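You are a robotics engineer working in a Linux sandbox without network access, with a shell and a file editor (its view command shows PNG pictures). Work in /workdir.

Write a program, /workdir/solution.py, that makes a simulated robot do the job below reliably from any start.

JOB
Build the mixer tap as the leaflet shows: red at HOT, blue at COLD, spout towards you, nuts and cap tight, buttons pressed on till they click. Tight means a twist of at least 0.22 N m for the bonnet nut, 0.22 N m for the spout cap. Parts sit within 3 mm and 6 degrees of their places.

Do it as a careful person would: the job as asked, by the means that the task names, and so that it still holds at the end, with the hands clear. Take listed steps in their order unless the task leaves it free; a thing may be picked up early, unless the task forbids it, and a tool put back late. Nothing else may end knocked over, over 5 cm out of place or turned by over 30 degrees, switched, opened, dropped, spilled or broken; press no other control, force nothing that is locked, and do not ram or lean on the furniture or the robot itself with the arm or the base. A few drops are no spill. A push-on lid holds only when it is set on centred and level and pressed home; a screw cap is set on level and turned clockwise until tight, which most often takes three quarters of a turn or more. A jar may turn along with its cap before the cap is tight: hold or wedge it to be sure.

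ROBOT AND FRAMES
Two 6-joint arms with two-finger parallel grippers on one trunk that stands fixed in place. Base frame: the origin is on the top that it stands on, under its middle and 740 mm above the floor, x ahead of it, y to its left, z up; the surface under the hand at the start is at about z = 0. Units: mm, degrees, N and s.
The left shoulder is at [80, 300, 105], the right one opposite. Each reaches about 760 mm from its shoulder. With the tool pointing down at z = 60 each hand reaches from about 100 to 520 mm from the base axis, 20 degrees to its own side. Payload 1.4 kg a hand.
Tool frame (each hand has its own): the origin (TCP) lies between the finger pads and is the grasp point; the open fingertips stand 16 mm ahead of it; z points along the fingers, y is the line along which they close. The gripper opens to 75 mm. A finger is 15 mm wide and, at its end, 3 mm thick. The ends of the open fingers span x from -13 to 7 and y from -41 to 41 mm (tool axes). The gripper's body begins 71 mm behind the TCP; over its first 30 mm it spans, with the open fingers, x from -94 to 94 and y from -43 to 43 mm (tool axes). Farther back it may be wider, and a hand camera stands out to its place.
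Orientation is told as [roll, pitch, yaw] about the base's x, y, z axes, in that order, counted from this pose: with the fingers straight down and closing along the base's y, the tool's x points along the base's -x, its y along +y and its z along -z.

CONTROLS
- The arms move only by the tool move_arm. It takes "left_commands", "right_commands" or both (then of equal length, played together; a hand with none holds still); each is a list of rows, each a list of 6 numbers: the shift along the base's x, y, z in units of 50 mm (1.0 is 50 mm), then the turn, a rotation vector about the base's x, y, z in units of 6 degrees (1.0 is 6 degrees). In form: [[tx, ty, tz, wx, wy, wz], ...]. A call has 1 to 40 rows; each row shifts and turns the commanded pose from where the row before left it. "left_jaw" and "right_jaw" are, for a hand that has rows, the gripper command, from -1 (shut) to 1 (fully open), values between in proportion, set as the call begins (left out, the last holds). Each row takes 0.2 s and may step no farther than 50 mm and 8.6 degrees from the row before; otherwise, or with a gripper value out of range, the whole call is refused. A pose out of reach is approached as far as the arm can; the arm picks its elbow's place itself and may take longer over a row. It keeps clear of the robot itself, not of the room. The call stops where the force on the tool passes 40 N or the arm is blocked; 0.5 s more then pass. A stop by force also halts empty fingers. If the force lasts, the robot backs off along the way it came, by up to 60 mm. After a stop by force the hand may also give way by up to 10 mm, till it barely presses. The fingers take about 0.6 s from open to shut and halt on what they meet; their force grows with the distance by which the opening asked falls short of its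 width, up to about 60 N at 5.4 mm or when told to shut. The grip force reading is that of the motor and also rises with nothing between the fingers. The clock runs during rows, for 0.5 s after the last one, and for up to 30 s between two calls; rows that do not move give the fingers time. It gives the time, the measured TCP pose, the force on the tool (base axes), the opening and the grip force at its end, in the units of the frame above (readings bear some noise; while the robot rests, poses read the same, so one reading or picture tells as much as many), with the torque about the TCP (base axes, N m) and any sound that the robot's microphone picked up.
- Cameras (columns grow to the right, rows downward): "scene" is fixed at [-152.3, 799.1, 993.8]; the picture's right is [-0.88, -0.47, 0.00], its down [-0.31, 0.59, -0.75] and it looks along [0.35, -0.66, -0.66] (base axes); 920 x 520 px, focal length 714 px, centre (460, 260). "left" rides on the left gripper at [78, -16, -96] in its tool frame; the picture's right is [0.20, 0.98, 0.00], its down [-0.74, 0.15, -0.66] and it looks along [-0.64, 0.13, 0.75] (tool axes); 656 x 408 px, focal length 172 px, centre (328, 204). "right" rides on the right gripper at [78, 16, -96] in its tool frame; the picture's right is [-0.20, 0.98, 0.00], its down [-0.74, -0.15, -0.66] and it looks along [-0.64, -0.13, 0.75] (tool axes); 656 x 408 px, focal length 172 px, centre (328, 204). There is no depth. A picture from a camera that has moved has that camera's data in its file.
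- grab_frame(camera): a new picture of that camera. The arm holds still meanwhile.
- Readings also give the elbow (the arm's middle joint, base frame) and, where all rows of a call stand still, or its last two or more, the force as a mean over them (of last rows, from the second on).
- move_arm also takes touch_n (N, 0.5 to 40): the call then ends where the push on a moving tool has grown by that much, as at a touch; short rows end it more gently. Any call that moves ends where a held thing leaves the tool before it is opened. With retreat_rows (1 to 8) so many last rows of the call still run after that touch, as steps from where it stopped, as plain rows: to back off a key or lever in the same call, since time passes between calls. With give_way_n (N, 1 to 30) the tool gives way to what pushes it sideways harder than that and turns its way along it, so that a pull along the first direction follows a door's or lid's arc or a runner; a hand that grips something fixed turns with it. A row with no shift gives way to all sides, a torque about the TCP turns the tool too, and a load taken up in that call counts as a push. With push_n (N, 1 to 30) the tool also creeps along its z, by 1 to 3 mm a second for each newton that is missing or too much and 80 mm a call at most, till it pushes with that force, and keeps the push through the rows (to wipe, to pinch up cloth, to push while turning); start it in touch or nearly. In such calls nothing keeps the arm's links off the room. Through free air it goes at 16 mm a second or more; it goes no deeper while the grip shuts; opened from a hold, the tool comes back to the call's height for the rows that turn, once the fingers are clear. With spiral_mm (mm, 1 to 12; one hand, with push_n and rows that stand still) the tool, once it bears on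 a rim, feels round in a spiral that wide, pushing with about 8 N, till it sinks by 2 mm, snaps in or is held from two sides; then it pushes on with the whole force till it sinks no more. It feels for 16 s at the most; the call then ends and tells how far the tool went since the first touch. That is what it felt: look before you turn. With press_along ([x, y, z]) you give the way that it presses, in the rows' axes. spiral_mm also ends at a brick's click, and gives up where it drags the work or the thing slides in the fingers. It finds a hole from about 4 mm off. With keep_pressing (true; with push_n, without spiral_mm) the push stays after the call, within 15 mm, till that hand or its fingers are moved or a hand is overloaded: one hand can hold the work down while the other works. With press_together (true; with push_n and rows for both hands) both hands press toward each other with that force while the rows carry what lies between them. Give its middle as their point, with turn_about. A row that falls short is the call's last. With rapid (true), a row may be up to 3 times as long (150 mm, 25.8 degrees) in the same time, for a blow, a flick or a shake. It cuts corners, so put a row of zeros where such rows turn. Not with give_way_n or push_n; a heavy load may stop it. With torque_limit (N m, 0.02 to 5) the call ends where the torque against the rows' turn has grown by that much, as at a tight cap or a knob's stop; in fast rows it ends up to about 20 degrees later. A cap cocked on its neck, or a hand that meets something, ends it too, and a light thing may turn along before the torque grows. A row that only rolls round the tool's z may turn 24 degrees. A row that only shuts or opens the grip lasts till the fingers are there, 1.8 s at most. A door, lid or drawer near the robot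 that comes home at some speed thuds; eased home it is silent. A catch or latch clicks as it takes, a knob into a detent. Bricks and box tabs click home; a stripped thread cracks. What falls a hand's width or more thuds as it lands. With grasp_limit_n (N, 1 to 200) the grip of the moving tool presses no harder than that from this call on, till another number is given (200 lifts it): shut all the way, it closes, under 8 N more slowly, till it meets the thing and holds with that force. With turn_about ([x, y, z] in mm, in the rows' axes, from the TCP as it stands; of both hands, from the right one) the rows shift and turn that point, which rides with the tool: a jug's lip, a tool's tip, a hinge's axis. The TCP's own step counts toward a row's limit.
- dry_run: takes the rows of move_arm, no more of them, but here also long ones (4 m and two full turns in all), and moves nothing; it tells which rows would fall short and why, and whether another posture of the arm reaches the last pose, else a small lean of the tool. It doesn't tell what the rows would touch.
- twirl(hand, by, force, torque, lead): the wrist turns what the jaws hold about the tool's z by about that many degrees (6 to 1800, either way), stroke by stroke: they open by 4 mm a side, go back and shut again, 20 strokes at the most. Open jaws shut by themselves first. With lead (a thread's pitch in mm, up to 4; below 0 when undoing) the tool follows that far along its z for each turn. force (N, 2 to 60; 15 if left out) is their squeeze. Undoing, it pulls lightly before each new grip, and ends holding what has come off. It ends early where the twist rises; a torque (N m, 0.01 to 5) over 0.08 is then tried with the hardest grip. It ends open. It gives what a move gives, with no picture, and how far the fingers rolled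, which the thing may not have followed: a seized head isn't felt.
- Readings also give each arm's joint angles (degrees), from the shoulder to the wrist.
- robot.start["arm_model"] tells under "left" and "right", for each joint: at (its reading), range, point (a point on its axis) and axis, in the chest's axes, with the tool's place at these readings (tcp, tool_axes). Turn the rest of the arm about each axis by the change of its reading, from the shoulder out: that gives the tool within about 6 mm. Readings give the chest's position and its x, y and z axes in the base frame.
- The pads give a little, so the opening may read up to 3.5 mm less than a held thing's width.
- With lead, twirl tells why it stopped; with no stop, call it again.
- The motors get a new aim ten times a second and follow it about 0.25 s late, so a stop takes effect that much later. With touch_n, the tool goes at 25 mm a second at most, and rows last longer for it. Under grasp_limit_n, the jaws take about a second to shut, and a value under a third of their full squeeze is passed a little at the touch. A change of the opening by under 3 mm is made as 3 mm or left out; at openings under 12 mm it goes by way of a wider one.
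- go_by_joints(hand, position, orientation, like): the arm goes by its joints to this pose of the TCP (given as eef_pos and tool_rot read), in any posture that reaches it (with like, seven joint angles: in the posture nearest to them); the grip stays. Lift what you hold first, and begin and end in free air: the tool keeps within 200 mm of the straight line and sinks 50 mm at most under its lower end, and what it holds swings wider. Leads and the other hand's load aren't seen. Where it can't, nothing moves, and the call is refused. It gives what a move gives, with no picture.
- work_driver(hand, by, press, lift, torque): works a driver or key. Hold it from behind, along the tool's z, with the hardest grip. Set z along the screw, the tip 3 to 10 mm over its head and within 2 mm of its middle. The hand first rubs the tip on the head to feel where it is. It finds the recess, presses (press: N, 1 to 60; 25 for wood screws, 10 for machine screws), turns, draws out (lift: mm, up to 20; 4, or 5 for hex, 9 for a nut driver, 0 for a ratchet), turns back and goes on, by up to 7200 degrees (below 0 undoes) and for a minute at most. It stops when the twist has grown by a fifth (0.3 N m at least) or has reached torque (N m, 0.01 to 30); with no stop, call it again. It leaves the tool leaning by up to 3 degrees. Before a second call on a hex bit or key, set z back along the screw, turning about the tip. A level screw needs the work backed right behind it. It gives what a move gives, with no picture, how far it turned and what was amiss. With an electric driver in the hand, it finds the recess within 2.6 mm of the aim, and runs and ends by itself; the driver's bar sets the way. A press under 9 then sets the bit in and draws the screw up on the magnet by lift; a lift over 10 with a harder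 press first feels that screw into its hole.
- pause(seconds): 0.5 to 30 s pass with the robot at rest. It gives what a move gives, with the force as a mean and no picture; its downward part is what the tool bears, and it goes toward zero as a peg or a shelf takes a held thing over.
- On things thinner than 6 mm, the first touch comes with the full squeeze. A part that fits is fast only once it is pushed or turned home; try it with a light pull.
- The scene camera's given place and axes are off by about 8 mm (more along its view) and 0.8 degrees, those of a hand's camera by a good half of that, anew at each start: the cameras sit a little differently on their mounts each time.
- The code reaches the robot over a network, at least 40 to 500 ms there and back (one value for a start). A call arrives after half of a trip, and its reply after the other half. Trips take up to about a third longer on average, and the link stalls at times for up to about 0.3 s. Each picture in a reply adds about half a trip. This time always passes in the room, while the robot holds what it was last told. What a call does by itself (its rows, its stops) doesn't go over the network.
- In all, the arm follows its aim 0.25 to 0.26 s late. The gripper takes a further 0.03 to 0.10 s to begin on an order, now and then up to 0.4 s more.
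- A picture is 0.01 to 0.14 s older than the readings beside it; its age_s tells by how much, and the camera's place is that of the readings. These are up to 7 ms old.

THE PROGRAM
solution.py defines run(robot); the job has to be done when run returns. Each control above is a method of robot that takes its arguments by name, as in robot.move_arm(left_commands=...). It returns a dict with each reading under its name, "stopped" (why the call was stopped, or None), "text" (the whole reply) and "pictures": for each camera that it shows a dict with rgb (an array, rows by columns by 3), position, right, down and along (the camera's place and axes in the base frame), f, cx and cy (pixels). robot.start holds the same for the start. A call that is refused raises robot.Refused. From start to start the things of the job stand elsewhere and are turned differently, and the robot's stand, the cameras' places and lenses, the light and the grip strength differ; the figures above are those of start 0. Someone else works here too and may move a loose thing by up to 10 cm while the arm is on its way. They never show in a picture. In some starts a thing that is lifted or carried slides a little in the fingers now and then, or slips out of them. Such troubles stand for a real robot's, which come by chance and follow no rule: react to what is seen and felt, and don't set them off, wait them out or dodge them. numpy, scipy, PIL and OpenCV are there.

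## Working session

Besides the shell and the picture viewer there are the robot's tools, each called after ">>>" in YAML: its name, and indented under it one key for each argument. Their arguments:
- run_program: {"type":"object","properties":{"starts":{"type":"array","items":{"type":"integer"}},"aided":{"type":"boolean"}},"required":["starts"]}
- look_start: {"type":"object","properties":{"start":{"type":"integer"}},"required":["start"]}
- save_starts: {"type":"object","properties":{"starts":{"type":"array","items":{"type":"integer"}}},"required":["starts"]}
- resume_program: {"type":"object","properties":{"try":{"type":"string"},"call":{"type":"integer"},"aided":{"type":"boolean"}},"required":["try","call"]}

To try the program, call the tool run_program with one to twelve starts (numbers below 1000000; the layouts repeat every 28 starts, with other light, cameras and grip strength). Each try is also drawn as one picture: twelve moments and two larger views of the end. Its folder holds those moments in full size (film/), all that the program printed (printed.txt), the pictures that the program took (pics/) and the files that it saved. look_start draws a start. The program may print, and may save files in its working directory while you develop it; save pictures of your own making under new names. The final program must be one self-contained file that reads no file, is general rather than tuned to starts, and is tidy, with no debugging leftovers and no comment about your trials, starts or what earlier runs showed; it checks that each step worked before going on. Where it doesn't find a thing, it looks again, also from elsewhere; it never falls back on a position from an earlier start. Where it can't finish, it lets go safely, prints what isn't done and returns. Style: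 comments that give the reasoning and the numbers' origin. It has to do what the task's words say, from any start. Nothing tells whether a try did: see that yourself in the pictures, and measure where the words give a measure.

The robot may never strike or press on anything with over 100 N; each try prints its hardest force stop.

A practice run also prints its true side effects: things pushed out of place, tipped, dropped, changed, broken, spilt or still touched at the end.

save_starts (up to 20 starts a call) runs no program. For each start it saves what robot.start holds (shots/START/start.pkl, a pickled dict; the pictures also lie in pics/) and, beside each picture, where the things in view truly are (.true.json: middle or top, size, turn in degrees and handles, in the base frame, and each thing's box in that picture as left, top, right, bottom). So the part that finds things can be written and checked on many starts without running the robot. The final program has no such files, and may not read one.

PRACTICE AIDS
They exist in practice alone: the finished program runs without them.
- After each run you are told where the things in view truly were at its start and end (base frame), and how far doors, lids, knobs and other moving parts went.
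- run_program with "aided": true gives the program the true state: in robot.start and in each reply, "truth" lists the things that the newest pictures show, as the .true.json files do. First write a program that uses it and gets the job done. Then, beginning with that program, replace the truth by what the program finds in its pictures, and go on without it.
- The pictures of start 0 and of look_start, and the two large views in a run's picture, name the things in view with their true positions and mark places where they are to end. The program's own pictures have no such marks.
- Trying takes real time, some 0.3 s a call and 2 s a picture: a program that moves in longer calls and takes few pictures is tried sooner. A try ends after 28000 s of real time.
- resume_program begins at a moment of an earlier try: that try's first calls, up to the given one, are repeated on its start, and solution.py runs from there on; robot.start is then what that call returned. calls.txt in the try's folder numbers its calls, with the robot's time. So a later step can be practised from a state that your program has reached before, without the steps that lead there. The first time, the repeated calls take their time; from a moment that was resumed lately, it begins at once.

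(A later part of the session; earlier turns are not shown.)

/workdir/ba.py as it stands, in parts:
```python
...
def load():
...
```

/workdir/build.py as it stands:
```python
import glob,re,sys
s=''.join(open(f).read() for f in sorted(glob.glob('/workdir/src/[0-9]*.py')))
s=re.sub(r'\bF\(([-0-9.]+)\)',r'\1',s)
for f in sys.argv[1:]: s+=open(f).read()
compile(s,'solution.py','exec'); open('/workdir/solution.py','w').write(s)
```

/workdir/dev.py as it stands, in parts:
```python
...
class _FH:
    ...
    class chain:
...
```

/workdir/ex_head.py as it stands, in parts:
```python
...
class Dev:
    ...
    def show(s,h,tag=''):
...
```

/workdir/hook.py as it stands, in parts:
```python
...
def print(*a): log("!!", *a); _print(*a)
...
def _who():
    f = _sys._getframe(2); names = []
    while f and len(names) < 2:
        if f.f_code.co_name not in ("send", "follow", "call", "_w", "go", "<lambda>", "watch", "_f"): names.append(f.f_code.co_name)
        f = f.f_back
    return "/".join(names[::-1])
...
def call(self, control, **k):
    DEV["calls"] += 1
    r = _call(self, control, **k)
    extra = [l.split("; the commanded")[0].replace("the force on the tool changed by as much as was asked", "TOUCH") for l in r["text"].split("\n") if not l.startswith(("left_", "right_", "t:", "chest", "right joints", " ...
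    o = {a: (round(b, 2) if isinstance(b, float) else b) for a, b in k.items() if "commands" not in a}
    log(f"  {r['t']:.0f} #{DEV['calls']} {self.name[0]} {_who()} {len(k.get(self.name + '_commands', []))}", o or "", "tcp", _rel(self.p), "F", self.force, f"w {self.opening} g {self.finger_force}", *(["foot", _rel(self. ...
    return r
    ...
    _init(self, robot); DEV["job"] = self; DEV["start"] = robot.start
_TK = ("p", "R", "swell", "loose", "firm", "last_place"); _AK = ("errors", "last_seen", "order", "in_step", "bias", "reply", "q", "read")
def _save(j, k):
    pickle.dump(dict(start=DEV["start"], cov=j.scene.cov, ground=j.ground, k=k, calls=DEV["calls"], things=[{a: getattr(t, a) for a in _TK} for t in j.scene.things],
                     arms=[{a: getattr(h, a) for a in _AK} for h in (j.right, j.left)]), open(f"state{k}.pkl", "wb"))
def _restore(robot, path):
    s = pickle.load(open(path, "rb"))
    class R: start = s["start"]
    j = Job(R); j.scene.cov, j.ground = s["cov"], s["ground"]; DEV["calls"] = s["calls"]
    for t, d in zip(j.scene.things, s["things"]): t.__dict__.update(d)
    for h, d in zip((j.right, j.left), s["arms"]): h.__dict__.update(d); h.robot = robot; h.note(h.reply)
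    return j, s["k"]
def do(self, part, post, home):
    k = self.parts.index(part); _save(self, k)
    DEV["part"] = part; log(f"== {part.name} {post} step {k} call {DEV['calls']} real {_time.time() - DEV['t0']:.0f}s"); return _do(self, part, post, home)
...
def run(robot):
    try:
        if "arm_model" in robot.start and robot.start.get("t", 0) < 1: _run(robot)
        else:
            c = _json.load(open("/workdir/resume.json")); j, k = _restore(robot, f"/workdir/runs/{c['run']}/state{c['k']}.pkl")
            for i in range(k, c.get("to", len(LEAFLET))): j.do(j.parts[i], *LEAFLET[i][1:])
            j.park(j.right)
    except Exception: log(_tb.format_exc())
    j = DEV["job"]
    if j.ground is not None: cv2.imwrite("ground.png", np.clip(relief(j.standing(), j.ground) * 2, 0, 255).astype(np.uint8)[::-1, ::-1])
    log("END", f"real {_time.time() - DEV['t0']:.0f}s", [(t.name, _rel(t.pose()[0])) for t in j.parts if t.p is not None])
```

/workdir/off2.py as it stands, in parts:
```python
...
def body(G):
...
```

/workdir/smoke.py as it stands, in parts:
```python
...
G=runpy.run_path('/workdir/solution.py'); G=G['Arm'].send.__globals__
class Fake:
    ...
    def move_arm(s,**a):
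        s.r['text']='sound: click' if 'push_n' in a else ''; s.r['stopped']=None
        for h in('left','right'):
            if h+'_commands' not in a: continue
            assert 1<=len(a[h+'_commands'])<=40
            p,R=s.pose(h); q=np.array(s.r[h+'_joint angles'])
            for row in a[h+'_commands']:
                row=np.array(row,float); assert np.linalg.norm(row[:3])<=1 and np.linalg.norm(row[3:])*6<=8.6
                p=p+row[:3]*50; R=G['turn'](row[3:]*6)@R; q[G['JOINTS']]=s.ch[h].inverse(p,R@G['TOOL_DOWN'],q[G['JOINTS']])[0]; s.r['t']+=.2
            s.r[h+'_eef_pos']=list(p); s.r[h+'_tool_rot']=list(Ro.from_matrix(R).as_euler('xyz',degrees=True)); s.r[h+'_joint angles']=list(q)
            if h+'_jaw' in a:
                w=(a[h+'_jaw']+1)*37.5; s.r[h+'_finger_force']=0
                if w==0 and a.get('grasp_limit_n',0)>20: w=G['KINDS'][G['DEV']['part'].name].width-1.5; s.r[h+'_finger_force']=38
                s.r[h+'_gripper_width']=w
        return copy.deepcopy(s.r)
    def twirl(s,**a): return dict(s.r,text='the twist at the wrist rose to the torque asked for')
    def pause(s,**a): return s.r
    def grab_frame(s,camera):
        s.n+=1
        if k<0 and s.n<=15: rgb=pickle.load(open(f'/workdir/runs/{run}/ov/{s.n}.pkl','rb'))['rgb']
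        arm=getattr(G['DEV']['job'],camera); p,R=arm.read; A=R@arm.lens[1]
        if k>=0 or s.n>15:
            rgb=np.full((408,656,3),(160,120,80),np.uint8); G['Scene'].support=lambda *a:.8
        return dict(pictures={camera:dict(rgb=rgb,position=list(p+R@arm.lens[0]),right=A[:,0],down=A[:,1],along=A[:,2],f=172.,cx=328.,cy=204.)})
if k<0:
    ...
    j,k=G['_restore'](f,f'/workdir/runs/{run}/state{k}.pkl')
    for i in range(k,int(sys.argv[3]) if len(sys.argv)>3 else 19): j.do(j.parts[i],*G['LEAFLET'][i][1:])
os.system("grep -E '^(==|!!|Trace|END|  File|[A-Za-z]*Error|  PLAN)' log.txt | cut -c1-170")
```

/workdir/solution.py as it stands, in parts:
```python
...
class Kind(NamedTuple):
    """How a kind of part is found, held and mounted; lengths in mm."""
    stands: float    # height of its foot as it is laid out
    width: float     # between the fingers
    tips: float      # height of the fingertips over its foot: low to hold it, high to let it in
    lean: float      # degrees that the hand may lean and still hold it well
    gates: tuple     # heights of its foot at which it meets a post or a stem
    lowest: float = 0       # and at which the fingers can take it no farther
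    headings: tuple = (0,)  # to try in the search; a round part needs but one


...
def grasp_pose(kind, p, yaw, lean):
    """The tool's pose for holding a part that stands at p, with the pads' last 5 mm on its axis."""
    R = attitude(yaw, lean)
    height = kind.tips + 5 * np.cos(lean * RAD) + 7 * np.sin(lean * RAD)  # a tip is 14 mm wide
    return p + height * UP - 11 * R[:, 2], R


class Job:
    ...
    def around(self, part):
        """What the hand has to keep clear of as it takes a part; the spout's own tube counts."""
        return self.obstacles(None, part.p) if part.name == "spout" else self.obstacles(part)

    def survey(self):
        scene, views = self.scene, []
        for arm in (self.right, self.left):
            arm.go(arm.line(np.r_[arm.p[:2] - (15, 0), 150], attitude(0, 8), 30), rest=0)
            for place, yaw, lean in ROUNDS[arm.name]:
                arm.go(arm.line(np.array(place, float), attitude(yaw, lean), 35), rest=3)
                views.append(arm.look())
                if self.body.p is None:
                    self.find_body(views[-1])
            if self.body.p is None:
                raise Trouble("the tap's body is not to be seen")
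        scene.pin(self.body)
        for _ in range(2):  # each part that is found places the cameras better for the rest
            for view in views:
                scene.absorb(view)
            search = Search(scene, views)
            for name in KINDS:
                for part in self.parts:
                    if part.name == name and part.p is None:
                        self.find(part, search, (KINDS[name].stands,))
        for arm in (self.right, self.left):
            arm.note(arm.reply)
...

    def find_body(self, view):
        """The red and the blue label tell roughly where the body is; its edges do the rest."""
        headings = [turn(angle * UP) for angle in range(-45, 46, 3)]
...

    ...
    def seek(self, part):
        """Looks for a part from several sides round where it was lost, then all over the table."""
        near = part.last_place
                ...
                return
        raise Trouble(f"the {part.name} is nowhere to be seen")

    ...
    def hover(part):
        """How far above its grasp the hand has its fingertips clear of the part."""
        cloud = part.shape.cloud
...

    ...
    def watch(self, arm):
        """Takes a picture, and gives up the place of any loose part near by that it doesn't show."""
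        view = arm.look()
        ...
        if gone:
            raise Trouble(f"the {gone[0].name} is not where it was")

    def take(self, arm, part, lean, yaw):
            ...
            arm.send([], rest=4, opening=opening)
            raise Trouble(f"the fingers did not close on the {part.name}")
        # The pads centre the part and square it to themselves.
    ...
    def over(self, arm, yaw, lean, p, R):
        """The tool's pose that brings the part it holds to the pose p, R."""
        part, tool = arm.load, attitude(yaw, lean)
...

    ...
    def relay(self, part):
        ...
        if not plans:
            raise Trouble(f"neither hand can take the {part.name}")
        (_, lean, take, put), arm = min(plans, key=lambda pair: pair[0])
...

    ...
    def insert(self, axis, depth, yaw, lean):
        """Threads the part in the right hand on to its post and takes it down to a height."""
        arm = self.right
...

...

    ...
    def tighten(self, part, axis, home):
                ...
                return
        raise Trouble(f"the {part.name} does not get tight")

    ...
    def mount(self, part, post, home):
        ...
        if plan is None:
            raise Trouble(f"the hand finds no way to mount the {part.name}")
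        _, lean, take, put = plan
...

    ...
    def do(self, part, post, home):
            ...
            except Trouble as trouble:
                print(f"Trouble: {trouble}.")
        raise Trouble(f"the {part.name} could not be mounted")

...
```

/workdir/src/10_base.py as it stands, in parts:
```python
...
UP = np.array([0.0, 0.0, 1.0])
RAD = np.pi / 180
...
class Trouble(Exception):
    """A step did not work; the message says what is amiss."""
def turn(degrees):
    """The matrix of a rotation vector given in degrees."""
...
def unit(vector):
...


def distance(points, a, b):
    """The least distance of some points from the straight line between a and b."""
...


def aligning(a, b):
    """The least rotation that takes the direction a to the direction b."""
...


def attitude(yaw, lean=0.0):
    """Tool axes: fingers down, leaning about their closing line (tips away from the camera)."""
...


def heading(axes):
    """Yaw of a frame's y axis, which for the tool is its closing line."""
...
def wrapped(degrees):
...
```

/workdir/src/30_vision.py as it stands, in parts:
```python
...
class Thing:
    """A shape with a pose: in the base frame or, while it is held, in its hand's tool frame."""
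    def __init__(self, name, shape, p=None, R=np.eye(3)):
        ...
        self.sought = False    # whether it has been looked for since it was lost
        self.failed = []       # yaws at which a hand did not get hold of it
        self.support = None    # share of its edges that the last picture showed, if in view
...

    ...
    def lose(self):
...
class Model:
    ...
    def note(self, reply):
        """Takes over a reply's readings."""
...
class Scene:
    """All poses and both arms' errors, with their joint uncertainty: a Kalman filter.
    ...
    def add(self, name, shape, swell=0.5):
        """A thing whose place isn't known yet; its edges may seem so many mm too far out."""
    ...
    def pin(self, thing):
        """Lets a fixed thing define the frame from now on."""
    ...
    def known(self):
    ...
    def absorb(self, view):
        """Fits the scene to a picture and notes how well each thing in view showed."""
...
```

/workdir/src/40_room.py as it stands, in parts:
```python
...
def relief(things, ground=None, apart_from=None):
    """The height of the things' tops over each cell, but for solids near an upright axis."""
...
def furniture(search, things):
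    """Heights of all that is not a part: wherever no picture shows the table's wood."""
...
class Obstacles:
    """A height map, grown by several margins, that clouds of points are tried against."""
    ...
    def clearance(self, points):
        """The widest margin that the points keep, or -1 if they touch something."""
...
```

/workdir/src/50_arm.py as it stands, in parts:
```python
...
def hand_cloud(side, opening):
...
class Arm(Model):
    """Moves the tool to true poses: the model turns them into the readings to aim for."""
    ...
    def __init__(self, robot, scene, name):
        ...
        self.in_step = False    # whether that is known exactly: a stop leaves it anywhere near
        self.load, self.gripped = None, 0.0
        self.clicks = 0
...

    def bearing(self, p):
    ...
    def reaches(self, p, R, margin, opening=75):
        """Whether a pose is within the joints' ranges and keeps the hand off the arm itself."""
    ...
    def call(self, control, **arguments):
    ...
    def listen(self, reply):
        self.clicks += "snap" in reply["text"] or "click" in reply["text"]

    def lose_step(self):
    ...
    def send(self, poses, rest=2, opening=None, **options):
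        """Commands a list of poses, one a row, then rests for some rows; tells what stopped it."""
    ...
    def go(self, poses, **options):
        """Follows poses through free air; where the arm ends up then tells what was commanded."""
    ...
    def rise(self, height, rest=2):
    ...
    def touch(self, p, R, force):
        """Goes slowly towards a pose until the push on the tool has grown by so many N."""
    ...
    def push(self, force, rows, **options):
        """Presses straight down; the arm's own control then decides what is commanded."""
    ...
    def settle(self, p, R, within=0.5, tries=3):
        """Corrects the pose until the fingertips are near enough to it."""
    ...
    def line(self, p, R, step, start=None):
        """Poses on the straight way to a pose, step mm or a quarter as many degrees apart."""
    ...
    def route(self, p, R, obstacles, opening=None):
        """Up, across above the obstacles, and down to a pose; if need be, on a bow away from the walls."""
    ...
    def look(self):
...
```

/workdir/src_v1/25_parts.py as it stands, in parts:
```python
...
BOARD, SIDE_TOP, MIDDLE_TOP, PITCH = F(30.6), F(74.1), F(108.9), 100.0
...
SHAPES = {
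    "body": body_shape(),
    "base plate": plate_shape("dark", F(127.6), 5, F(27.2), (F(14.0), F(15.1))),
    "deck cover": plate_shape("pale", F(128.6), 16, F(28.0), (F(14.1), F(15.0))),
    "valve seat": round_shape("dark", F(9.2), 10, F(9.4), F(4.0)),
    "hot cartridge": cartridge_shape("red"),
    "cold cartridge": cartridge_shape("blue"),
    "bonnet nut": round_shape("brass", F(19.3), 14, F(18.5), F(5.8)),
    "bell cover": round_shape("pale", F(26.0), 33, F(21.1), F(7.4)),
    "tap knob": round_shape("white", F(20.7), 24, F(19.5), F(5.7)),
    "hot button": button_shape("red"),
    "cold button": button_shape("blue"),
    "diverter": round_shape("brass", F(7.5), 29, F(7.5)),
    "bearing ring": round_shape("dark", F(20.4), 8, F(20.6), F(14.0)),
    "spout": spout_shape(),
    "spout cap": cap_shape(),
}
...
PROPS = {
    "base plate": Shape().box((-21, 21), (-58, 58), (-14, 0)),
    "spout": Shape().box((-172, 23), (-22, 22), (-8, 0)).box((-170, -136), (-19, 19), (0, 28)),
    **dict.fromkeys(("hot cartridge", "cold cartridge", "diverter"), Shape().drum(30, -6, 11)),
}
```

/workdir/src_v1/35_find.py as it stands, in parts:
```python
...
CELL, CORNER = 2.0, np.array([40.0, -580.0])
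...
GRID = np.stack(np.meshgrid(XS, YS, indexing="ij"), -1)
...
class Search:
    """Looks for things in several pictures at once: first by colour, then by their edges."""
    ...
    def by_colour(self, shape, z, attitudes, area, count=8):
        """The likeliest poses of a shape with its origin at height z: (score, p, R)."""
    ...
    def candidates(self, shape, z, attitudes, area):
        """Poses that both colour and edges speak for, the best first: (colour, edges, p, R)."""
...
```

```bash
cd /workdir && cat > src/60_job.py <<'EOF'


# ---------------------------------------------------------------------------- the job

class Kind(NamedTuple):
    """How a kind of part is found, held and mounted; lengths in mm."""
    stands: float    # height of its foot as it is laid out
    width: float     # between the fingers
    tips: float      # height of the fingertips over its foot: low to hold it, high to let it in
    lean: int        # degrees that the hand may lean and still push it home without tilting it
    gates: tuple     # heights of its foot at which it meets a post or a stem
    lowest: float = 0       # and at which the fingers can take it no farther
    headings: tuple = (0,)  # to try in the search; a round part needs but one


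STEM_TOP = 113
LONG, POINTED = tuple(range(0, 180, 4)), tuple(range(0, 360, 4))
KINDS = {  # in the order of the search: large and plain things first
    "base plate": Kind(14, 55, -3, 25, (MIDDLE_TOP, SIDE_TOP), 34.5, LONG),
    "deck cover": Kind(0, 58, 4, 25, (MIDDLE_TOP, SIDE_TOP), 0, LONG),
    "spout": Kind(8, 41, 4, 30, (MIDDLE_TOP,), 0, POINTED),
    "bell cover": Kind(0, 51, 8, 25, (STEM_TOP, 80)),
    "tap knob": Kind(0, 43, 5, 20, (STEM_TOP,)),
    "spout cap": Kind(0, 40, 3, 20, (MIDDLE_TOP,), MIDDLE_TOP - 3),
    "bonnet nut": Kind(0, 39, 2.5, 15, (STEM_TOP, STEM_TOP - 10, SIDE_TOP), SIDE_TOP - 3),
    "bearing ring": Kind(0, 41, 1.5, 20, (MIDDLE_TOP,)),
    "hot cartridge": Kind(6, 10, 34, 10, (SIDE_TOP,)),
    "cold cartridge": Kind(6, 10, 34, 10, (SIDE_TOP,)),
    "diverter": Kind(6, 15, 16, 10, (MIDDLE_TOP,), 95),
    "hot button": Kind(0, 20, 2.5, 10, (STEM_TOP,)),
    "cold button": Kind(0, 20, 2.5, 10, (STEM_TOP,)),
    "valve seat": Kind(0, 19, 4.5, 10, (SIDE_TOP,), 70.7),
}
SCREWED = ("bonnet nut", "spout cap")

# The leaflet's steps: the part, its post and the height of its foot when it is home.
HOT, MIDDLE, COLD = PITCH, 0.0, -PITCH
LEAFLET = [("base plate", MIDDLE, BOARD), ("deck cover", MIDDLE, 35.3),
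           ("valve seat", HOT, 38), ("valve seat", COLD, 38),
           ("hot cartridge", HOT, 48), ("cold cartridge", COLD, 48),
           ("bonnet nut", HOT, 65.8), ("bonnet nut", COLD, 65.8),
           ("bell cover", HOT, 51), ("bell cover", COLD, 51),
           ("tap knob", HOT, 84), ("tap knob", COLD, 84),
           ("hot button", HOT, 108.5), ("cold button", COLD, 108.5),
           ("diverter", MIDDLE, 80.5), ("bearing ring", MIDDLE, 51), ("spout", MIDDLE, 59),
           ("bearing ring", MIDDLE, 92), ("spout cap", MIDDLE, 100)]

# Places (x, y, z), yaws and leans from which the hands' cameras cover the table, well above
# the tallest post; the last of each is where that hand waits while the other one works.
ROUNDS = {
    "right": [((330, -200, 155), 0, 5), ((330, -90, 155), 45, 8), ((400, -20, 150), 25, 25),
              ((220, -60, 150), 20, 0), ((190, -220, 150), 10, 0), ((210, -370, 150), -20, 0),
              ((340, -370, 150), -15, 5), ((450, -340, 150), -10, 20), ((430, -190, 155), 10, 20),
              ((230, -300, 160), 0, 3)],
    "left": [((470, 170, 140), -10, 20), ((330, 200, 140), 0, 5), ((300, 60, 140), -50, 10),
             ((200, 190, 140), -10, 0), ((210, 410, 165), 30, 3)],
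}


class Plan(NamedTuple):
    cost: float
    lean: float
    take: float  # the hand's yaw as it takes the part
    put: float   # and as it sets it down


def grasp_pose(kind, p, yaw, lean):
    """The tool's pose for holding a part that stands at p, with the pads' last 5 mm on its axis."""
    R = attitude(yaw, lean)
    tips = max(kind.tips, 1 - p[2])
    height = tips + 5 * np.cos(lean * RAD) + 7 * abs(np.sin(lean * RAD))  # a tip is 14 mm wide
    return p + height * UP - 11 * R[:, 2], R


def hover(part):
    """How far above its grasp the hand has its fingertips clear of the part."""
    cloud = part.shape.cloud
    return cloud[np.linalg.norm(cloud[:, :2], axis=1) < 35, 2].max() - KINDS[part.name].tips + 8


class Job:
    def __init__(self, robot):
        self.scene = Scene()
        self.right, self.left = (Arm(robot, self.scene, name) for name in ("right", "left"))
        self.body = self.scene.add("body", SHAPES["body"], swell=0)
        self.body.loose = False
        self.parts = [self.scene.add(name, SHAPES[name]) for name, _, _ in LEAFLET]
        self.ground = None

    # ------------------------------------------------------------------------ looking round

    def standing(self, but=None):
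        return [thing for thing in self.scene.known() if thing.hand is None and thing is not but]

    def obstacles(self, but=None, apart_from=None):
        return Obstacles(relief(self.standing(but), self.ground, apart_from))

    def around(self, part):
        """What the hand has to keep clear of as it takes a part; the spout's own tube counts."""
        return self.obstacles(None, part.p) if part.name == "spout" else self.obstacles(part)

    def survey(self):
        scene, views = self.scene, []
        for arm in (self.right, self.left):
            arm.go(arm.line(np.r_[arm.p[:2] - (15, 0), 150], attitude(0, 8), 30), rest=0)
            for place, yaw, lean in ROUNDS[arm.name]:
                arm.go(arm.line(np.array(place, float), attitude(yaw, lean), 35), rest=3)
                views.append(arm.look())
                if self.body.p is None:
                    self.find_body(views[-1])
            if self.body.p is None:
                raise Trouble("the tap's body is not to be seen")
        scene.pin(self.body)
        for _ in range(2):  # each part that is found places the cameras better for the rest
            self.review(views)
            search = Search(scene, views)
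            for name in KINDS:
                for part in self.parts:
                    if part.name == name and part.p is None:
                        self.find(part, search, (KINDS[name].stands,))
            scene.props = [Thing("prop", PROPS[part.name], part.p, part.R)
                           for part in self.standing() if part.name in PROPS]
        self.ground = furniture(search, self.standing() + scene.props)

    def review(self, views):
        """Fits the scene to earlier pictures once more."""
        for view in views:
            self.scene.absorb(view)
        for arm in (self.right, self.left):
            arm.note(arm.reply)

    def find_body(self, view):
        """The red and the blue label tell roughly where the body is; its edges do the rest."""
        headings = [turn(angle * UP) for angle in range(-45, 46, 3)]
        found = Search(self.scene, [view]).by_colour(self.body.shape, 0, headings, 1.0)
        if found and found[0][0] > 0.6:
            self.scene.put(self.body, *found[0][1:], (25, 25, 0, 0, 0, 6))
            self.scene.absorb(view)

    def find(self, part, search, heights):
        attitudes = [turn(angle * UP) for angle in KINDS[part.name].headings]
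        taken = relief(self.standing(part))
        found = [guess for z in heights for guess in search.candidates(part.shape, z, attitudes, taken < z + 3)]
        found = [guess for guess in found if guess[0] > 0.45 and guess[1] > 0.33]
        if found:
            self.scene.put(part, *max(found, key=lambda guess: guess[0] * guess[1] ** 2)[2:], (2, 2, 0.2, 0, 0, 1))
        return part.p is not None

    def seek(self, part):
        """Looks for a part from several sides round where it was lost, then all over the table."""
        near, part.sought = part.last_place, True
        arm = self.right if near[1] < 130 else self.left
        out = (near - arm.chain.points[0]) * (1, 1, 0)
        above = arm.chain.points[0] * (1, 1, 0) + np.clip(np.linalg.norm(out), 170, 400) * unit(out) + 150 * UP
        close = [(arm, above, arm.bearing(near) + yaw, 20) for yaw in (0, 50, -50)]
        far = [(hand, np.array(place, float), yaw, lean) for hand in (self.right, self.left)
               for place, yaw, lean in ROUNDS[hand.name]]
        views = []
        for arm, place, yaw, lean in close + far:
            R = attitude(yaw, lean)
            if not arm.reaches(place, R, 1) or self.obstacles().clearance(hand_cloud(arm.side, 75) @ R.T + place) < 5:
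                continue
            try:
                self.travel(arm, place, R, 75)
            except Trouble as trouble:
                print(f"Leaving out a viewpoint: {trouble}.")
                continue
            views.append(arm.look())
            if len(views) > 1 and self.find(part, Search(self.scene, views), {0, KINDS[part.name].stands}):
                return self.review(views)

    def watch(self, arm):
        """Takes a picture, and gives up the place of any loose part near by that it doesn't show."""
        view = arm.look()
        gone = [thing for thing, marks in view.sight.items()
                if thing.loose and thing.hand is None and thing.support < 0.27
                and len(marks) > 20 and np.linalg.norm(thing.p - view.eye) < 300]
        for thing in gone:
            thing.lose()
        if gone:
            raise Trouble(f"the {gone[0].name} is not where it was")

    def confirm(self, arm, part):
        self.watch(arm)
        if (part.support or 0) < 0.35:
            part.lose()
            raise Trouble(f"the {part.name} is not where it should be")

    # ------------------------------------------------------------------------ planning

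    @staticmethod
    def holds(arm, part, p, rise, yaws, lean, obstacles):
        """Cost and yaw of the best way for the hand to fit round a part at p, coming from above."""
        kind, options = KINDS[part.name], []
        opening = min(75, kind.width + 10)
        for yaw in yaws:
            at, R = grasp_pose(kind, p, yaw, lean)
            room = obstacles.clearance(hand_cloud(arm.side, opening) @ R.T + at)
            failures = sum(np.linalg.norm((p - place)[:2]) < 15 and abs(wrapped(yaw - failed)) < 20
                           for place, failed in part.tried)
            if room >= 0:
                options.append((60 / (room + 1.5) + abs(wrapped(yaw - arm.bearing(p))) / 20 + 5 * failures, yaw))
        for cost, yaw in sorted(options):
            at, R = grasp_pose(kind, p, yaw, lean)
            if all(arm.reaches(at + up * UP, R, 3, opening) for up in (0, rise)):
                return cost, yaw
        return None

    def plan(self, arm, part, p, R, rise, most):
        """The cheapest way for a hand that leans at most so far to take a part and set it down
        at the pose p, R, coming from so many mm above."""
        headings, best = KINDS[part.name].headings, None
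        here, there = self.around(part), self.obstacles(part, p)
        if headings == (0,):
            choices = [(range(-120, 151, 15), range(-120, 151, 15))]
        elif headings == LONG:
            choices = [([heading(part.R) + by], [heading(R) + end + by]) for by in (90, -90) for end in (0, 180)]
        else:
            choices = [([heading(part.R) + by], [heading(R) + by]) for by in range(-40, 41, 10)]
        for lean in sorted(range(-min(most, 20), most + 1, 5), key=abs):
            if best and best.cost < abs(lean) / 2 + 7:
                break
            for takes, puts in choices:
                take = self.holds(arm, part, part.p, hover(part), takes, lean, here)
                put = take and self.holds(arm, part, p, rise, puts, lean, there)
                if put and (best is None or take[0] + put[0] + abs(lean) / 2 < best.cost):
                    best = Plan(take[0] + put[0] + abs(lean) / 2, lean, take[1], put[1])
        return best

    def relay_spot(self, part):
        """A clear spot for a part on the table between the two arms."""
        free = (relief(self.standing(part), self.ground) == 0).astype(np.uint8)
        room = cv2.distanceTransform(free, cv2.DIST_L2, 5) * CELL
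        cloud = (part.shape.cloud @ part.pose()[1].T)[:, :2] / CELL
        tightest = np.full_like(room, 35)
        for x, y in cv2.convexHull(cloud.astype(np.int32))[:, 0].tolist() + [(0, 0)]:
            tightest = np.minimum(tightest, np.roll(room, (-x, -y), (0, 1)))
        merit = tightest - 100 * (tightest < 5) - 0.2 * np.linalg.norm(GRID - (240, 0), axis=2)
        return np.r_[GRID[np.unravel_index(merit.argmax(), merit.shape)], 0]

    # ------------------------------------------------------------------------ taking

    def travel(self, arm, p, R, opening=None):
        self.park(self.left if arm is self.right else self.right)
        arm.go(arm.route(p, R, self.obstacles(), opening), opening=opening)

    def park(self, arm):
        place, yaw, lean = ROUNDS[arm.name][-1]
        if np.linalg.norm(arm.p - place) > 25:
            arm.go(arm.route(np.array(place, float), attitude(yaw, lean), self.obstacles()))

    def approach(self, arm, part, lean, yaw):
        """Brings the open fingers down round a part, steering by the pictures."""
        kind = KINDS[part.name]
        part.tried.append((part.p, yaw))
        yaw -= heading(part.R)

        def pose(up=0.0):
            p, R = grasp_pose(kind, part.p, yaw + heading(part.R), lean)
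            return p + up * UP, R

        top, room = hover(part), self.around(part)
        for spare in (22, 16, 10):
            opening = min(75, kind.width + spare)
            if room.clearance(hand_cloud(arm.side, opening) @ pose()[1].T + pose()[0]) >= 5:
                break
        self.travel(arm, *pose(top), opening)
        self.confirm(arm, part)
        arm.settle(*pose(top), within=spare / 4 - 1, tries=2)
        arm.go(arm.line(*pose(2.5), 10))
        self.confirm(arm, part)
        arm.settle(*pose(), within=0.8)

    def take(self, arm, part, lean, yaw):
        kind = KINDS[part.name]
        self.approach(arm, part, lean, yaw)
        opening = arm.opening
        arm.send([], rest=5, opening=0, grasp_limit_n=200 if part.name == "spout" else 40)
        if abs(arm.opening + 1.5 - kind.width) > 4:  # the pads give by about 1.5 mm
            arm.send([], rest=4, opening=opening)
            raise Trouble(f"the fingers did not close on the {part.name}")
        # The pads centre the part and square it to themselves.
        p, R = (part.p - arm.p) @ arm.R, arm.R.T @ part.R
        R = aligning(R[:, 2], R[:, 2] * (1, 0, 1)) @ R
        if kind.headings == LONG:
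            R = aligning(R[:, 0], np.array([0, np.sign(R[1, 0]), 0])) @ R
        arm.load, arm.gripped, arm.taken_from = part, arm.opening, (part.p, part.R, yaw, lean)
        self.scene.put(part, p * (1, 0, 1), R, (1, 0.4, 0.6, 0.5, 1.5, 0.7), arm)
        part.firm = 0
        arm.rise(15, rest=1)
        arm.look()
        part.firm = max(part.support or 0, 0.5)

    @staticmethod
    def over(arm, yaw, lean, p, R):
        """The tool's pose that brings the part it holds to the pose p, R."""
        part, tool = arm.load, attitude(yaw, lean)
        tool = aligning(tool @ part.R[:, 2], UP) @ tool
        if KINDS[part.name].headings != (0,):
            off = wrapped(heading(R) - heading(tool @ part.R))
            tool = turn(wrapped(2 * off) / 2 * UP) @ tool
        return p - tool @ part.p, tool

    def let_go(self, arm, p, spread):
        """Opens the fingers; the part comes to stand upright at p."""
        part, arm.load = arm.load, None
        self.scene.put(part, p, turn(heading(part.pose()[1]) * UP), spread)
        arm.send([], rest=4, opening=min(75, KINDS[part.name].width + 10))

    @staticmethod
    def withdraw(arm, part):
        tips = (arm.p + 16 * arm.R[:, 2])[2]
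        arm.rise(max(8, part.p[2] + KINDS[part.name].tips + hover(part) + 2 - tips))

    def set_down(self, arm, p, R, yaw, lean):
        part = arm.load
        self.travel(arm, *self.over(arm, yaw, lean, p + 12 * UP, R))
        arm.look()
        arm.settle(*self.over(arm, yaw, lean, p + 6 * UP, R), within=1.5, tries=2)
        arm.touch(*self.over(arm, yaw, lean, p - 2 * UP, R), 6)
        self.let_go(arm, np.r_[part.pose()[0][:2], p[2]], (2, 2, 0.2, 0, 0, 1))
        self.withdraw(arm, part)
        self.confirm(arm, part)

    def relay(self, part):
        """Moves a part to where the right hand can take it well."""
        spot, most = self.relay_spot(part), min(40, KINDS[part.name].lean + 25)
        plans = [(self.plan(arm, part, spot, part.R, 15, most), arm) for arm in (self.left, self.right)]
        plans = [(plan, arm) for plan, arm in plans if plan]
        if not plans:
            raise Trouble(f"neither hand can take the {part.name}")
        (plan, arm), R = min(plans, key=lambda pair: pair[0]), part.R
        self.take(arm, part, plan.lean, plan.take)
        self.set_down(arm, spot, R, plan.put, plan.lean)

    # ------------------------------------------------------------------------ mounting

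    def insert(self, axis, depth, yaw, lean):
        """Threads the part in the right hand on to its post and takes it down to a height."""
        arm, part = self.right, self.right.load
        kind, clicks = KINDS[part.name], arm.clicks

        def pose(z):
            return self.over(arm, yaw, lean, axis + z * UP, self.body.R)

        def foot():
            return part.pose()[0] - axis

        def align(z):
            for _ in range(3):
                if np.linalg.norm(foot()[:2]) < 0.5 and foot()[2] < z + 4:
                    break
                arm.settle(*pose(z), within=0.4, tries=2)
                arm.look()

        def arrived(gate, end):
            arm.look()
            return arm.clicks > clicks or foot()[2] < end + min(4, (gate - end) / 2)

        part.tried.append((axis, yaw))
        self.travel(arm, *pose(kind.gates[0] + 9))
        arm.look()
        for gate, end in zip(kind.gates, [gate + 4 for gate in kind.gates[1:]] + [depth]):
            # Where something bears the part at the end, aim past it: the arm gives by 3 N a mm.
            beyond = 4 * (end == depth and (depth != kind.lowest or part.name in SCREWED))
            for _ in range(4):
                align(gate + 3)
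                arm.touch(*pose(end - beyond), 10)
                if arrived(gate, end):
                    break
                if part.name != "valve seat" or foot()[2] > gate - 1:
                    arm.push(10, 3, spiral_mm=3)
                    if arrived(gate, end):
                        break
                arm.go(arm.line(*pose(gate + 4), 6))
                arm.look()
            else:
                arm.go(arm.line(*pose(kind.gates[0] + 9), 6))
                raise Trouble(f"the {part.name} does not go down its post")

    def place(self, part, axis, home):
        """Takes a part and leaves it on its post."""
        kind, arm = KINDS[part.name], self.right
        depth = max(home, kind.lowest)
        goal = axis + depth * UP, self.body.R, kind.gates[0] + 9 - depth, kind.lean
        plan = self.plan(arm, part, *goal)
        if plan is None:
            self.relay(part)
            plan = self.plan(arm, part, *goal)
        if plan is None:
            raise Trouble(f"the hand finds no way to mount the {part.name}")
        self.take(arm, part, plan.lean, plan.take)
        self.insert(axis, depth, plan.put, plan.lean)
        rests = part.pose()[0][2] if part.name in SCREWED else home
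        self.let_go(arm, axis + rests * UP, (0.5, 0.5, 1.5, 0.7, 0.7, 1.5 * (kind.headings != (0,))))
        part.loose = False
        self.withdraw(arm, part)
        if part.name != "valve seat":  # that drops out of sight; the cartridge's height will tell
            self.confirm(arm, part)

    def tighten(self, part, axis, home):
        """Turns until the twist passes 0.35 N m twice running: 0.22 and a margin for the friction."""
        arm, kind, tight = self.right, KINDS[part.name], 0
        hold = self.holds(arm, part, part.p, hover(part), range(-30, 91, 15), 0, self.around(part))
        self.approach(arm, part, 0, hold[1] if hold else 0)
        for _ in range(9):
            # The hand sinks a little with each stroke, so it begins high.
            arm.settle(*grasp_pose(kind, axis + (part.p[2] + 1.5) * UP, heading(arm.R), 0), within=0.8)
            reply = arm.call("twirl", hand=arm.name, by=90 if tight else 360, force=25, torque=0.35, lead=2)
            arm.lose_step()
            tight = (tight + 1) * ("torque asked" in reply["text"])
            self.scene.put(part, axis + max(home, part.p[2] - 2 * (not tight)) * UP, np.eye(3),
                           (0.5, 0.5, 1.5, 0.5, 0.5, 0))
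            arm.look()
            if tight == 2:
                return self.withdraw(arm, part)
        raise Trouble(f"the {part.name} does not get tight")

    def press(self, part, clicks):
        """Presses a button home with the shut fingertips, harder if it hasn't clicked."""
        arm = self.right
        R = attitude(heading(arm.R), 5)

        def pose(z):
            return part.p + z * UP - 16 * R[:, 2], R

        arm.send([], rest=5, opening=0, grasp_limit_n=15)
        for force in (20, 30):
            arm.look()
            arm.settle(*pose(15))
            arm.touch(*pose(7), 4)
            arm.push(force, 8)
            arm.go(arm.line(*pose(24), 5))
            if arm.clicks > clicks:
                break
        else:
            print(f"The {part.name} was pressed with {force} N, but no click was heard.")
        arm.send([], rest=4, opening=50)
        self.confirm(arm, part)

    def swivel(self, spout, goal):
        """Turns the mounted spout to a heading, its tube loosely between the fingers."""
        arm, begin = self.right, heading(spout.R)

        def pose(angle, up=0.0):
            R = turn(angle * UP)
            return spout.p + R @ (-110, 0, 58 + up), attitude(angle)  # the tips 5 mm under the tube's middle

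        self.travel(arm, *pose(begin, 25), 40)
        self.confirm(arm, spout)
        begin = heading(spout.R)
        arm.go(arm.line(*pose(begin), 8))
        arm.send([], rest=5, opening=19.5)
        arm.go([pose(angle) for angle in np.linspace(begin, goal, int(abs(goal - begin) / 3) + 3)[1:]])
        arm.settle(*pose(goal))
        self.scene.put(spout, spout.p, turn(goal * UP), (0.5, 0.5, 0.5, 0.5, 0.5, 2))
        arm.send([], rest=4, opening=40)
        arm.rise(25)
        self.confirm(arm, spout)

    def clear_spout(self, spout, axis, home):
        """Moves the parts that are still needed from where the mounted spout would cover them."""
        for part in self.parts[self.parts.index(spout) + 1:]:
            covered = Thing("spout", spout.shape, axis + home * UP, self.body.R)
            room = Obstacles(relief(self.standing(part) + [covered], self.ground))
            if part.p is not None and distance(part.p[None], axis, axis + self.body.R @ (-160, 0, 0)) < 90 and not any(
                    hold and hold[0] < 25 for hold in (self.holds(
                        self.right, part, part.p, 130, range(-120, 151, 15), lean, room) for lean in (0, 10, -10))):
                self.relay(part)

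    def mount(self, part, post, home):
        axis, clicks = self.body.p + self.body.R @ (0, post, 0), self.right.clicks
        if part.name == "spout":
            self.clear_spout(part, axis, home)
        if part.loose:
            self.place(part, axis, home)
        if part.name in SCREWED:
            self.tighten(part, axis, home)
        if "button" in part.name:
            self.press(part, clicks)
        if abs(part.p[2] - home) > 2.5:
            print(f"The {part.name} sits {part.p[2] - home:.1f} mm too high.")

    def recover(self):
        """Empties both hands after a trouble: a part goes back, but not into its tight holder."""
        for arm in (self.right, self.left):
            if arm.load:
                p, R, yaw, lean = arm.taken_from
                if p[2] > 1 and KINDS[arm.load.name].headings == (0,):
                    p, yaw = self.relay_spot(arm.load), 60 * arm.side
                self.set_down(arm, p, R, yaw, lean)

    def do(self, part, post, home):
        for _ in range(8):
            try:
                self.recover()
                for other in self.parts:
                    if other.p is None and (other is part or not other.sought):
                        self.seek(other)
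                if part.p is None:
                    raise Trouble(f"the {part.name} is nowhere to be seen")
                return self.mount(part, post, home)
            except Trouble as trouble:
                print(f"Trouble: {trouble}.")
        raise Trouble(f"the {part.name} could not be mounted")

    def finish(self):
        spout = next(part for part in self.parts if part.name == "spout")
        for _ in range(3):
            self.travel(self.right, spout.p + spout.R @ (-90, 0, 95), attitude(heading(spout.R), 5), 75)
            self.confirm(self.right, spout)
            if abs(wrapped(heading(spout.R) - heading(self.body.R))) < 2:
                break
            self.swivel(spout, heading(self.body.R))
        self.park(self.right)

    def build(self):
        self.survey()
        for part, (_, post, home) in zip(self.parts, LEAFLET):
            self.do(part, post, home)
        self.finish()


def run(robot):
    Job(robot).build()
EOF
python3 - <<'EOF'
import re
s=open('/workdir/src/30_vision.py').read()
s=s.replace("self.failed = []       # yaws at which a hand did not get hold of it","self.tried = []        # places and yaws at which a hand has had a go at it")
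open('/workdir/src/30_vision.py','w').write(s)
s=open('/workdir/src/50_arm.py').read()
s=s.replace("self.load, self.gripped = None, 0.0","self.load = self.gripped = self.taken_from = None")
s=s.replace('''self.clicks += "snap" in reply["text"] or "click" in reply["text"]''','''sounds = [line for line in reply["text"].splitlines() if "heard" in line]
        self.clicks += any("snap" in line or "click" in line for line in sounds)''')
open('/workdir/src/50_arm.py','w').write(s)
s=open('/workdir/hook.py').read()
s=s.replace('_TK = ("p", "R", "swell", "loose", "firm", "last_place")','_TK = ("p", "R", "swell", "loose", "firm", "last_place", "sought")')
s=s.replace("ground=j.ground, k=k,","ground=j.ground, props=[(n, t.p, t.R) for t in j.scene.props for n in [next(a for a, b in PROPS.items() if b is t.shape)]], k=k,")
s=s.replace("    for h, d in zip((j.right, j.left), s[\"arms\"])","    j.scene.props = [Thing('prop', PROPS[n], p, R) for n, p, R in s.get('props', [])]\n    for h, d in zip((j.right, j.left), s[\"arms\"])")
s=s.replace("            j.park(j.right)","            j.finish() if 'to' not in c else j.park(j.right)")
s=s.replace('''if not l.startswith(("left_", "right_", "t:", "chest", "right joints", "left joints"))]''','''if not l.startswith(("left_", "right_", "t:", "chest", "right joints", "left joints", "stops so far"))]''')
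s=s.replace('("send", "follow", "call", "_w", "go", "<lambda>", "watch", "_f")','("send", "follow", "call", "_w", "go", "<lambda>", "watch", "_f", "confirm", "rise")')
open('/workdir/hook.py','w').write(s)
s=open('/workdir/smoke.py').read()
s=s.replace("'sound: click'","'heard: snap'").replace("return dict(pictures={camera","return dict(text='',pictures={camera")
s=s.replace("j.do(j.parts[i],*G['LEAFLET'][i][1:])\n","j.do(j.parts[i],*G['LEAFLET'][i][1:])\n    if len(sys.argv)<=3: j.finish(); j.swivel(j.parts[16],20)\n")
open('/workdir/smoke.py','w').write(s)
EOF
export OMP_NUM_THREADS=1; python3 build.py hook.py && time python3 smoke.py 009_start3 | tail -70
```

```text
== base plate 0.0 step 0 call 32 real 9s
  PLAN right base plate [333.4 108.5  14. ] [34.  10.   0.8 90.6]
== deck cover 0.0 step 1 call 69 real 11s
  PLAN right deck cover [277.2  24.   -0.3] [18.8  0.   5.7 90.6]
== valve seat 100.0 step 2 call 104 real 12s
  PLAN right valve seat [171.1 -44.9  -0. ] [ 7.9  0.  60.  45. ]
== valve seat -100.0 step 3 call 129 real 13s
  PLAN right valve seat [ 243.5 -108.1   -0. ] [10.9  0.  75.   0. ]
== hot cartridge 100.0 step 4 call 152 real 14s
  PLAN right hot cartridge [205.3 228.6   6. ] None
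  PLAN left hot cartridge [205.3 228.6   6. ] [  7.5   0.  -30.  -60. ]
  PLAN right hot cartridge [205.3 228.6   6. ] [22.3 30.  75.  60. ]
  PLAN right hot cartridge [240.8  -0.1   0. ] [ 7.6  0.  60.  45. ]
== cold cartridge -100.0 step 5 call 193 real 17s
  PLAN right cold cartridge [305.5 220.5   6. ] None
  PLAN left cold cartridge [305.5 220.5   6. ] [  8.1   0.  -15.  -45. ]
  PLAN right cold cartridge [305.5 220.5   6. ] [25.1 35.  60.  60. ]
  PLAN right cold cartridge [240.3  -0.6   0. ] [ 7.5  0.  60.   0. ]
== bonnet nut 100.0 step 6 call 234 real 20s
  PLAN right bonnet nut [ 447.8 -141.8   -0. ] [12.5  0.  75.  90. ]
== bonnet nut -100.0 step 7 call 296 real 22s
  PLAN right bonnet nut [449.9 -61.6   0.1] [10.3  0.  90.   0. ]
== bell cover 100.0 step 8 call 360 real 24s
  PLAN right bell cover [ 421.2 -226.2    0.1] [14.4  5.  15.  45. ]
== bell cover -100.0 step 9 call 395 real 25s
  PLAN right bell cover [ 416.6 -297.2    0.1] [11.  0. 30.  0.]
== tap knob 100.0 step 10 call 430 real 27s
  PLAN right tap knob [371.6 182.2   0.2] None
  PLAN left tap knob [371.6 182.2   0.2] [ 11.3   0.  -15.   15. ]
  PLAN right tap knob [371.6 182.2   0.2] [23.2 30.  75.  60. ]
  PLAN right tap knob [240.4  -0.6   0. ] [10.1  5.  60.  45. ]
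== tap knob -100.0 step 11 call 471 real 31s
  PLAN right tap knob [590.5 171.    0. ] None
  PLAN left tap knob [590.5 171.    0. ] [ 17.4  20.  -15.  -60. ]
  PLAN right tap knob [590.5 171.    0. ] None
  PLAN right tap knob [240.4  -0.4   0. ] [ 7.5  0.  60.   0. ]
== hot button 100.0 step 12 call 514 real 34s
  PLAN right hot button [ 204.6 -129.7   -0. ] [11.1  0.  75.  90. ]
== cold button -100.0 step 13 call 550 real 35s
  PLAN right cold button [ 234.  -207.9   -0. ] [ 9.8  0.  75.   0. ]
== diverter 0.0 step 14 call 586 real 36s
  PLAN right diverter [255.2 224.5   6.1] None
  PLAN left diverter [255.2 224.5   6.1] [ 16.1   0.  -15.    0. ]
  PLAN right diverter [255.2 224.5   6.1] [25.7 25.  75.  60. ]
  PLAN right diverter [240.8  -0.3   0. ] [ 7.7  0.  60.  30. ]
== bearing ring 0.0 step 15 call 631 real 39s
  PLAN right bearing ring [ 222.7 -314.6    0. ] [ 24.6   0.  -75.   30. ]
== spout 0.0 step 16 call 657 real 41s
  PLAN left bearing ring [ 156.  -227.9   -0. ] [ 17.6  20.  -75.  -60. ]
  PLAN right bearing ring [ 156.  -227.9   -0. ] [ 9.2  0.   0.  60. ]
  PLAN right spout [ 458.4 -382.7    7.9] [14.5  0.  18.5 20.6]
== bearing ring 0.0 step 17 call 698 real 43s
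  PLAN right bearing ring [239.7   0.8   0. ] [ 7.7  0.  60.  15. ]
== spout cap 0.0 step 18 call 722 real 44s
  PLAN right spout cap [ 138.7 -391.9   -0. ] [ 15.7  -5.   15.  -30. ]
END real 46s [('base plate', array([-0. ,  0. , 30.6])), ('deck cover', array([-0. ,  0. , 35.3])), ('valve seat', array([ -0., 100.,  38.])), ('valve seat', array([   0.
real	0m46.088s
user	0m46.365s
sys	0m1.245s
```

```bash
cd /workdir && python3 - <<'EOF'
s=open('/workdir/src/60_job.py').read()
a=s.index("    def clear_spout("); b=s.index("    def mount(")
s=s[:a]+'''    def straighten(self):
        """Makes the mounted spout point to the front, to a third of the 6 degrees allowed."""
        spout, front = self.spout, heading(self.body.R)
        for _ in range(3):
            self.travel(self.right, spout.p + spout.R @ (-110, 0, 85), attitude(heading(spout.R)), 40)
            self.confirm(self.right, spout)
            if abs(wrapped(heading(spout.R) - front)) < 2:
                return
            self.swivel(front)
        raise Trouble("the spout does not stay to the front")

'''+s[b:]
s=s.replace('''        if part.name == "spout":
            self.clear_spout(part, axis, home)
        if part.loose:
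            self.place(part, axis, home)
''','''        if part.loose:
            self.place(part, axis, home)
        if part.name == "spout cap":
            self.straighten()
''')
a=s.index("    def finish("); b=s.index("def run(")
s=s[:a]+'''    def finish(self):
        self.straighten()
        self.park(self.right)

    def covered(self, part):
        """How near a part lies to the line of the mounted spout; less is more in its way."""
        hub = self.body.p
        return np.inf if part.p is None else distance(part.p[None], hub, hub + self.body.R @ (-160, 0, 0))

    def build(self):
        self.survey()
        for step, (name, post, home) in enumerate(LEAFLET):
            # Of two like parts, the one that the spout would cover goes first.
            self.do(min((part for part in self.parts if part.name == name and part.loose), key=self.covered), post, home)
        self.finish()


'''+s[b:]
s=s.replace('''        if plan is None:
            self.relay(part)
''','''        if not self.spout.loose and self.covered(part) < 90 and (plan is None or plan.cost > 30):
            side = np.sign((part.p - axis) @ self.body.R[:, 1])
            self.swivel(heading(self.body.R) + 45 * side)
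            plan = self.plan(arm, part, *goal)
        if plan is None:
            self.relay(part)
''')
s=s.replace('''    def swivel(self, spout, goal):
        """Turns the mounted spout to a heading, its tube loosely between the fingers."""
        arm, begin = self.right, heading(spout.R)
''','''    def swivel(self, goal):
        """Turns the mounted spout to a heading, its tube loosely between the fingers."""
        arm, spout = self.right, self.spout
''').replace("self.travel(arm, *pose(begin, 25), 40)","self.travel(arm, *pose(heading(spout.R), 25), 40)")
s=s.replace("        self.ground = None\n","        self.spout = next(part for part in self.parts if part.name == \"spout\")\n        self.ground = None\n",1)
open('/workdir/src/60_job.py','w').write(s)
s=open('/workdir/hook.py').read()
s=s.replace("k = self.parts.index(part); _save(self, k)","k = LEAFLET.index((part.name, post, home)); _save(self, k)")
s=s.replace("for i in range(k, c.get(\"to\", len(LEAFLET))): j.do(j.parts[i], *LEAFLET[i][1:])","_steps(j, k, c.get('to', len(LEAFLET)))")
s=s.replace("def do(self, part, post, home):","def _steps(j, a, b):\n    for name, post, home in LEAFLET[a:b]: j.do(min((p for p in j.parts if p.name == name and p.loose), key=j.covered), post, home)\ndef do(self, part, post, home):")
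open('/workdir/hook.py','w').write(s)
s=open('/workdir/smoke.py').read()
s=s.replace("for i in range(k,int(sys.argv[3]) if len(sys.argv)>3 else 19): j.do(j.parts[i],*G['LEAFLET'][i][1:])","G['_steps'](j,k,int(sys.argv[3]) if len(sys.argv)>3 else 19)").replace("; j.swivel(j.parts[16],20)","")
open('/workdir/smoke.py','w').write(s)
EOF
export OMP_NUM_THREADS=1; python3 build.py hook.py && time python3 smoke.py 011_start17 17 | tail -30; grep swivel /tmp/smoke/log.txt | cut -c1-150 | head -20
```

```text
== bearing ring 0.0 step 17 call 582 real 0s
  PLAN right bearing ring [ 228.2 -200.1   -0. ] None
  PLAN right bearing ring [ 228.2 -200.1   -0. ] [ 17.2   0.  135.  -30. ]
== spout cap 0.0 step 18 call 619 real 2s
  PLAN right spout cap [ 156.2 -311.5   -0.6] [ 12.8  -5.  -45.    0. ]
  1065 #583 r swivel/travel 11 {'right_jaw': 0.07} tcp [-112.    -2.9  140.9] F [-0.4  0.5 -1.6] w 40.0 g 0 
  LOOK 1 place/swivel bearing ring sup 0.8 at [-93.8 -10.3  -0. ] tilt [0. 0.] hd 0.0 sw 0.02 
  1066 #585 r place/swivel 6  tcp [-109.4   -0.6  115.4] F [-0.4  0.5 -1.6] w 40.0 g 0 
  1067 #586 r place/swivel 5 {'right_jaw': -0.48} tcp [-109.4   -0.6  115.4] F [-0.4  0.5 -1.6] w 19.5 g 0 
  1071 #587 r place/swivel 19  tcp [-78.   79.3 116.5] F [-0.4  0.5 -1.6] w 19.5 g 0 
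  1072 #588 r swivel/settle 3  tcp [-81.2  77.4 116.9] F [-0.4  0.5 -1.6] w 19.5 g 0 
  1072 #589 r swivel/settle 3  tcp [-76.2  78.6 116.2] F [-0.4  0.5 -1.6] w 19.5 g 0 
  1073 #590 r swivel/settle 3  tcp [-82.   77.9 117.1] F [-0.4  0.5 -1.6] w 19.5 g 0 
  1074 #591 r place/swivel 4 {'right_jaw': 0.07} tcp [-82.   77.9 117.1] F [-0.4  0.5 -1.6] w 40.0 g 0 
  1075 #592 r place/swivel 5  tcp [-82.3  77.1 142.3] F [-0.4  0.5 -1.6] w 40.0 g 0 
  LOOK 2 place/swivel bearing ring sup 0.8 at [-93.8 -10.3  -0. ] tilt [0. 0.] hd 0.0 sw 0.02 
  1119 #646 r swivel/travel 7 {'right_jaw': 0.07} tcp [-78.6  78.9 141.5] F [-0.4  0.5 -1.6] w 40.0 g 0 
  LOOK 22 straighten/swivel spout cap sup 0.8 at [  0.   -0.  100.9] tilt [0. 0.] hd 45.1 sw -0.42 
  1120 #648 r straighten/swivel 6  tcp [-78.7  78.7 116.2] F [-0.4  0.5 -1.6] w 40.0 g 0 
  1121 #649 r straighten/swivel 5 {'right_jaw': -0.48} tcp [-78.7  78.7 116.2] F [-0.4  0.5 -1.6] w 19.5 g 0 
  1125 #650 r straighten/swivel 18  tcp [-113.1   -1.3  117. ] F [-0.4  0.5 -1.6] w 19.5 g 0 
  1126 #651 r swivel/settle 3  tcp [-110.8    2.9  116.8] F [-0.4  0.5 -1.6] w 19.5 g 0 
  1126 #652 r swivel/settle 3  tcp [-112.9   -2.8  116.9] F [-0.4  0.5 -1.6] w 19.5 g 0 
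  1127 #653 r swivel/settle 3  tcp [-110.8    3.2  116.7] F [-0.4  0.5 -1.6] w 19.5 g 0 
  1128 #654 r straighten/swivel 4 {'right_jaw': 0.07} tcp [-110.8    3.2  116.7] F [-0.4  0.5 -1.6] w 40.0 g 0 
real	0m4.115s
user	0m3.914s
sys	0m0.179s
```

```bash
cd /workdir && export OMP_NUM_THREADS=1; python3 smoke.py 009_start3 | grep -vE "PLAN" | tail -22 | cut -c1-120; df -h /workdir | tail -1; du -sh runs
```

```text
== base plate 0.0 step 0 call 32 real 9s
== deck cover 0.0 step 1 call 69 real 11s
== valve seat 100.0 step 2 call 104 real 12s
== valve seat -100.0 step 3 call 129 real 13s
== hot cartridge 100.0 step 4 call 154 real 14s
== cold cartridge -100.0 step 5 call 197 real 17s
== bonnet nut 100.0 step 6 call 238 real 21s
== bonnet nut -100.0 step 7 call 300 real 23s
== bell cover 100.0 step 8 call 364 real 25s
== bell cover -100.0 step 9 call 399 real 26s
== tap knob 100.0 step 10 call 434 real 27s
== tap knob -100.0 step 11 call 475 real 31s
== hot button 100.0 step 12 call 518 real 35s
== cold button -100.0 step 13 call 554 real 36s
== diverter 0.0 step 14 call 590 real 37s
== bearing ring 0.0 step 15 call 635 real 41s
== spout 0.0 step 16 call 661 real 42s
== bearing ring 0.0 step 17 call 685 real 43s
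== spout cap 0.0 step 18 call 711 real 44s
END real 46s [('base plate', array([-0. ,  0. , 30.6])), ('deck cover', array([-0. ,  0. , 35.3])), ('valve seat', array
/dev/vda        252G  4.0G   78G   5% /
2.2G	runs
```

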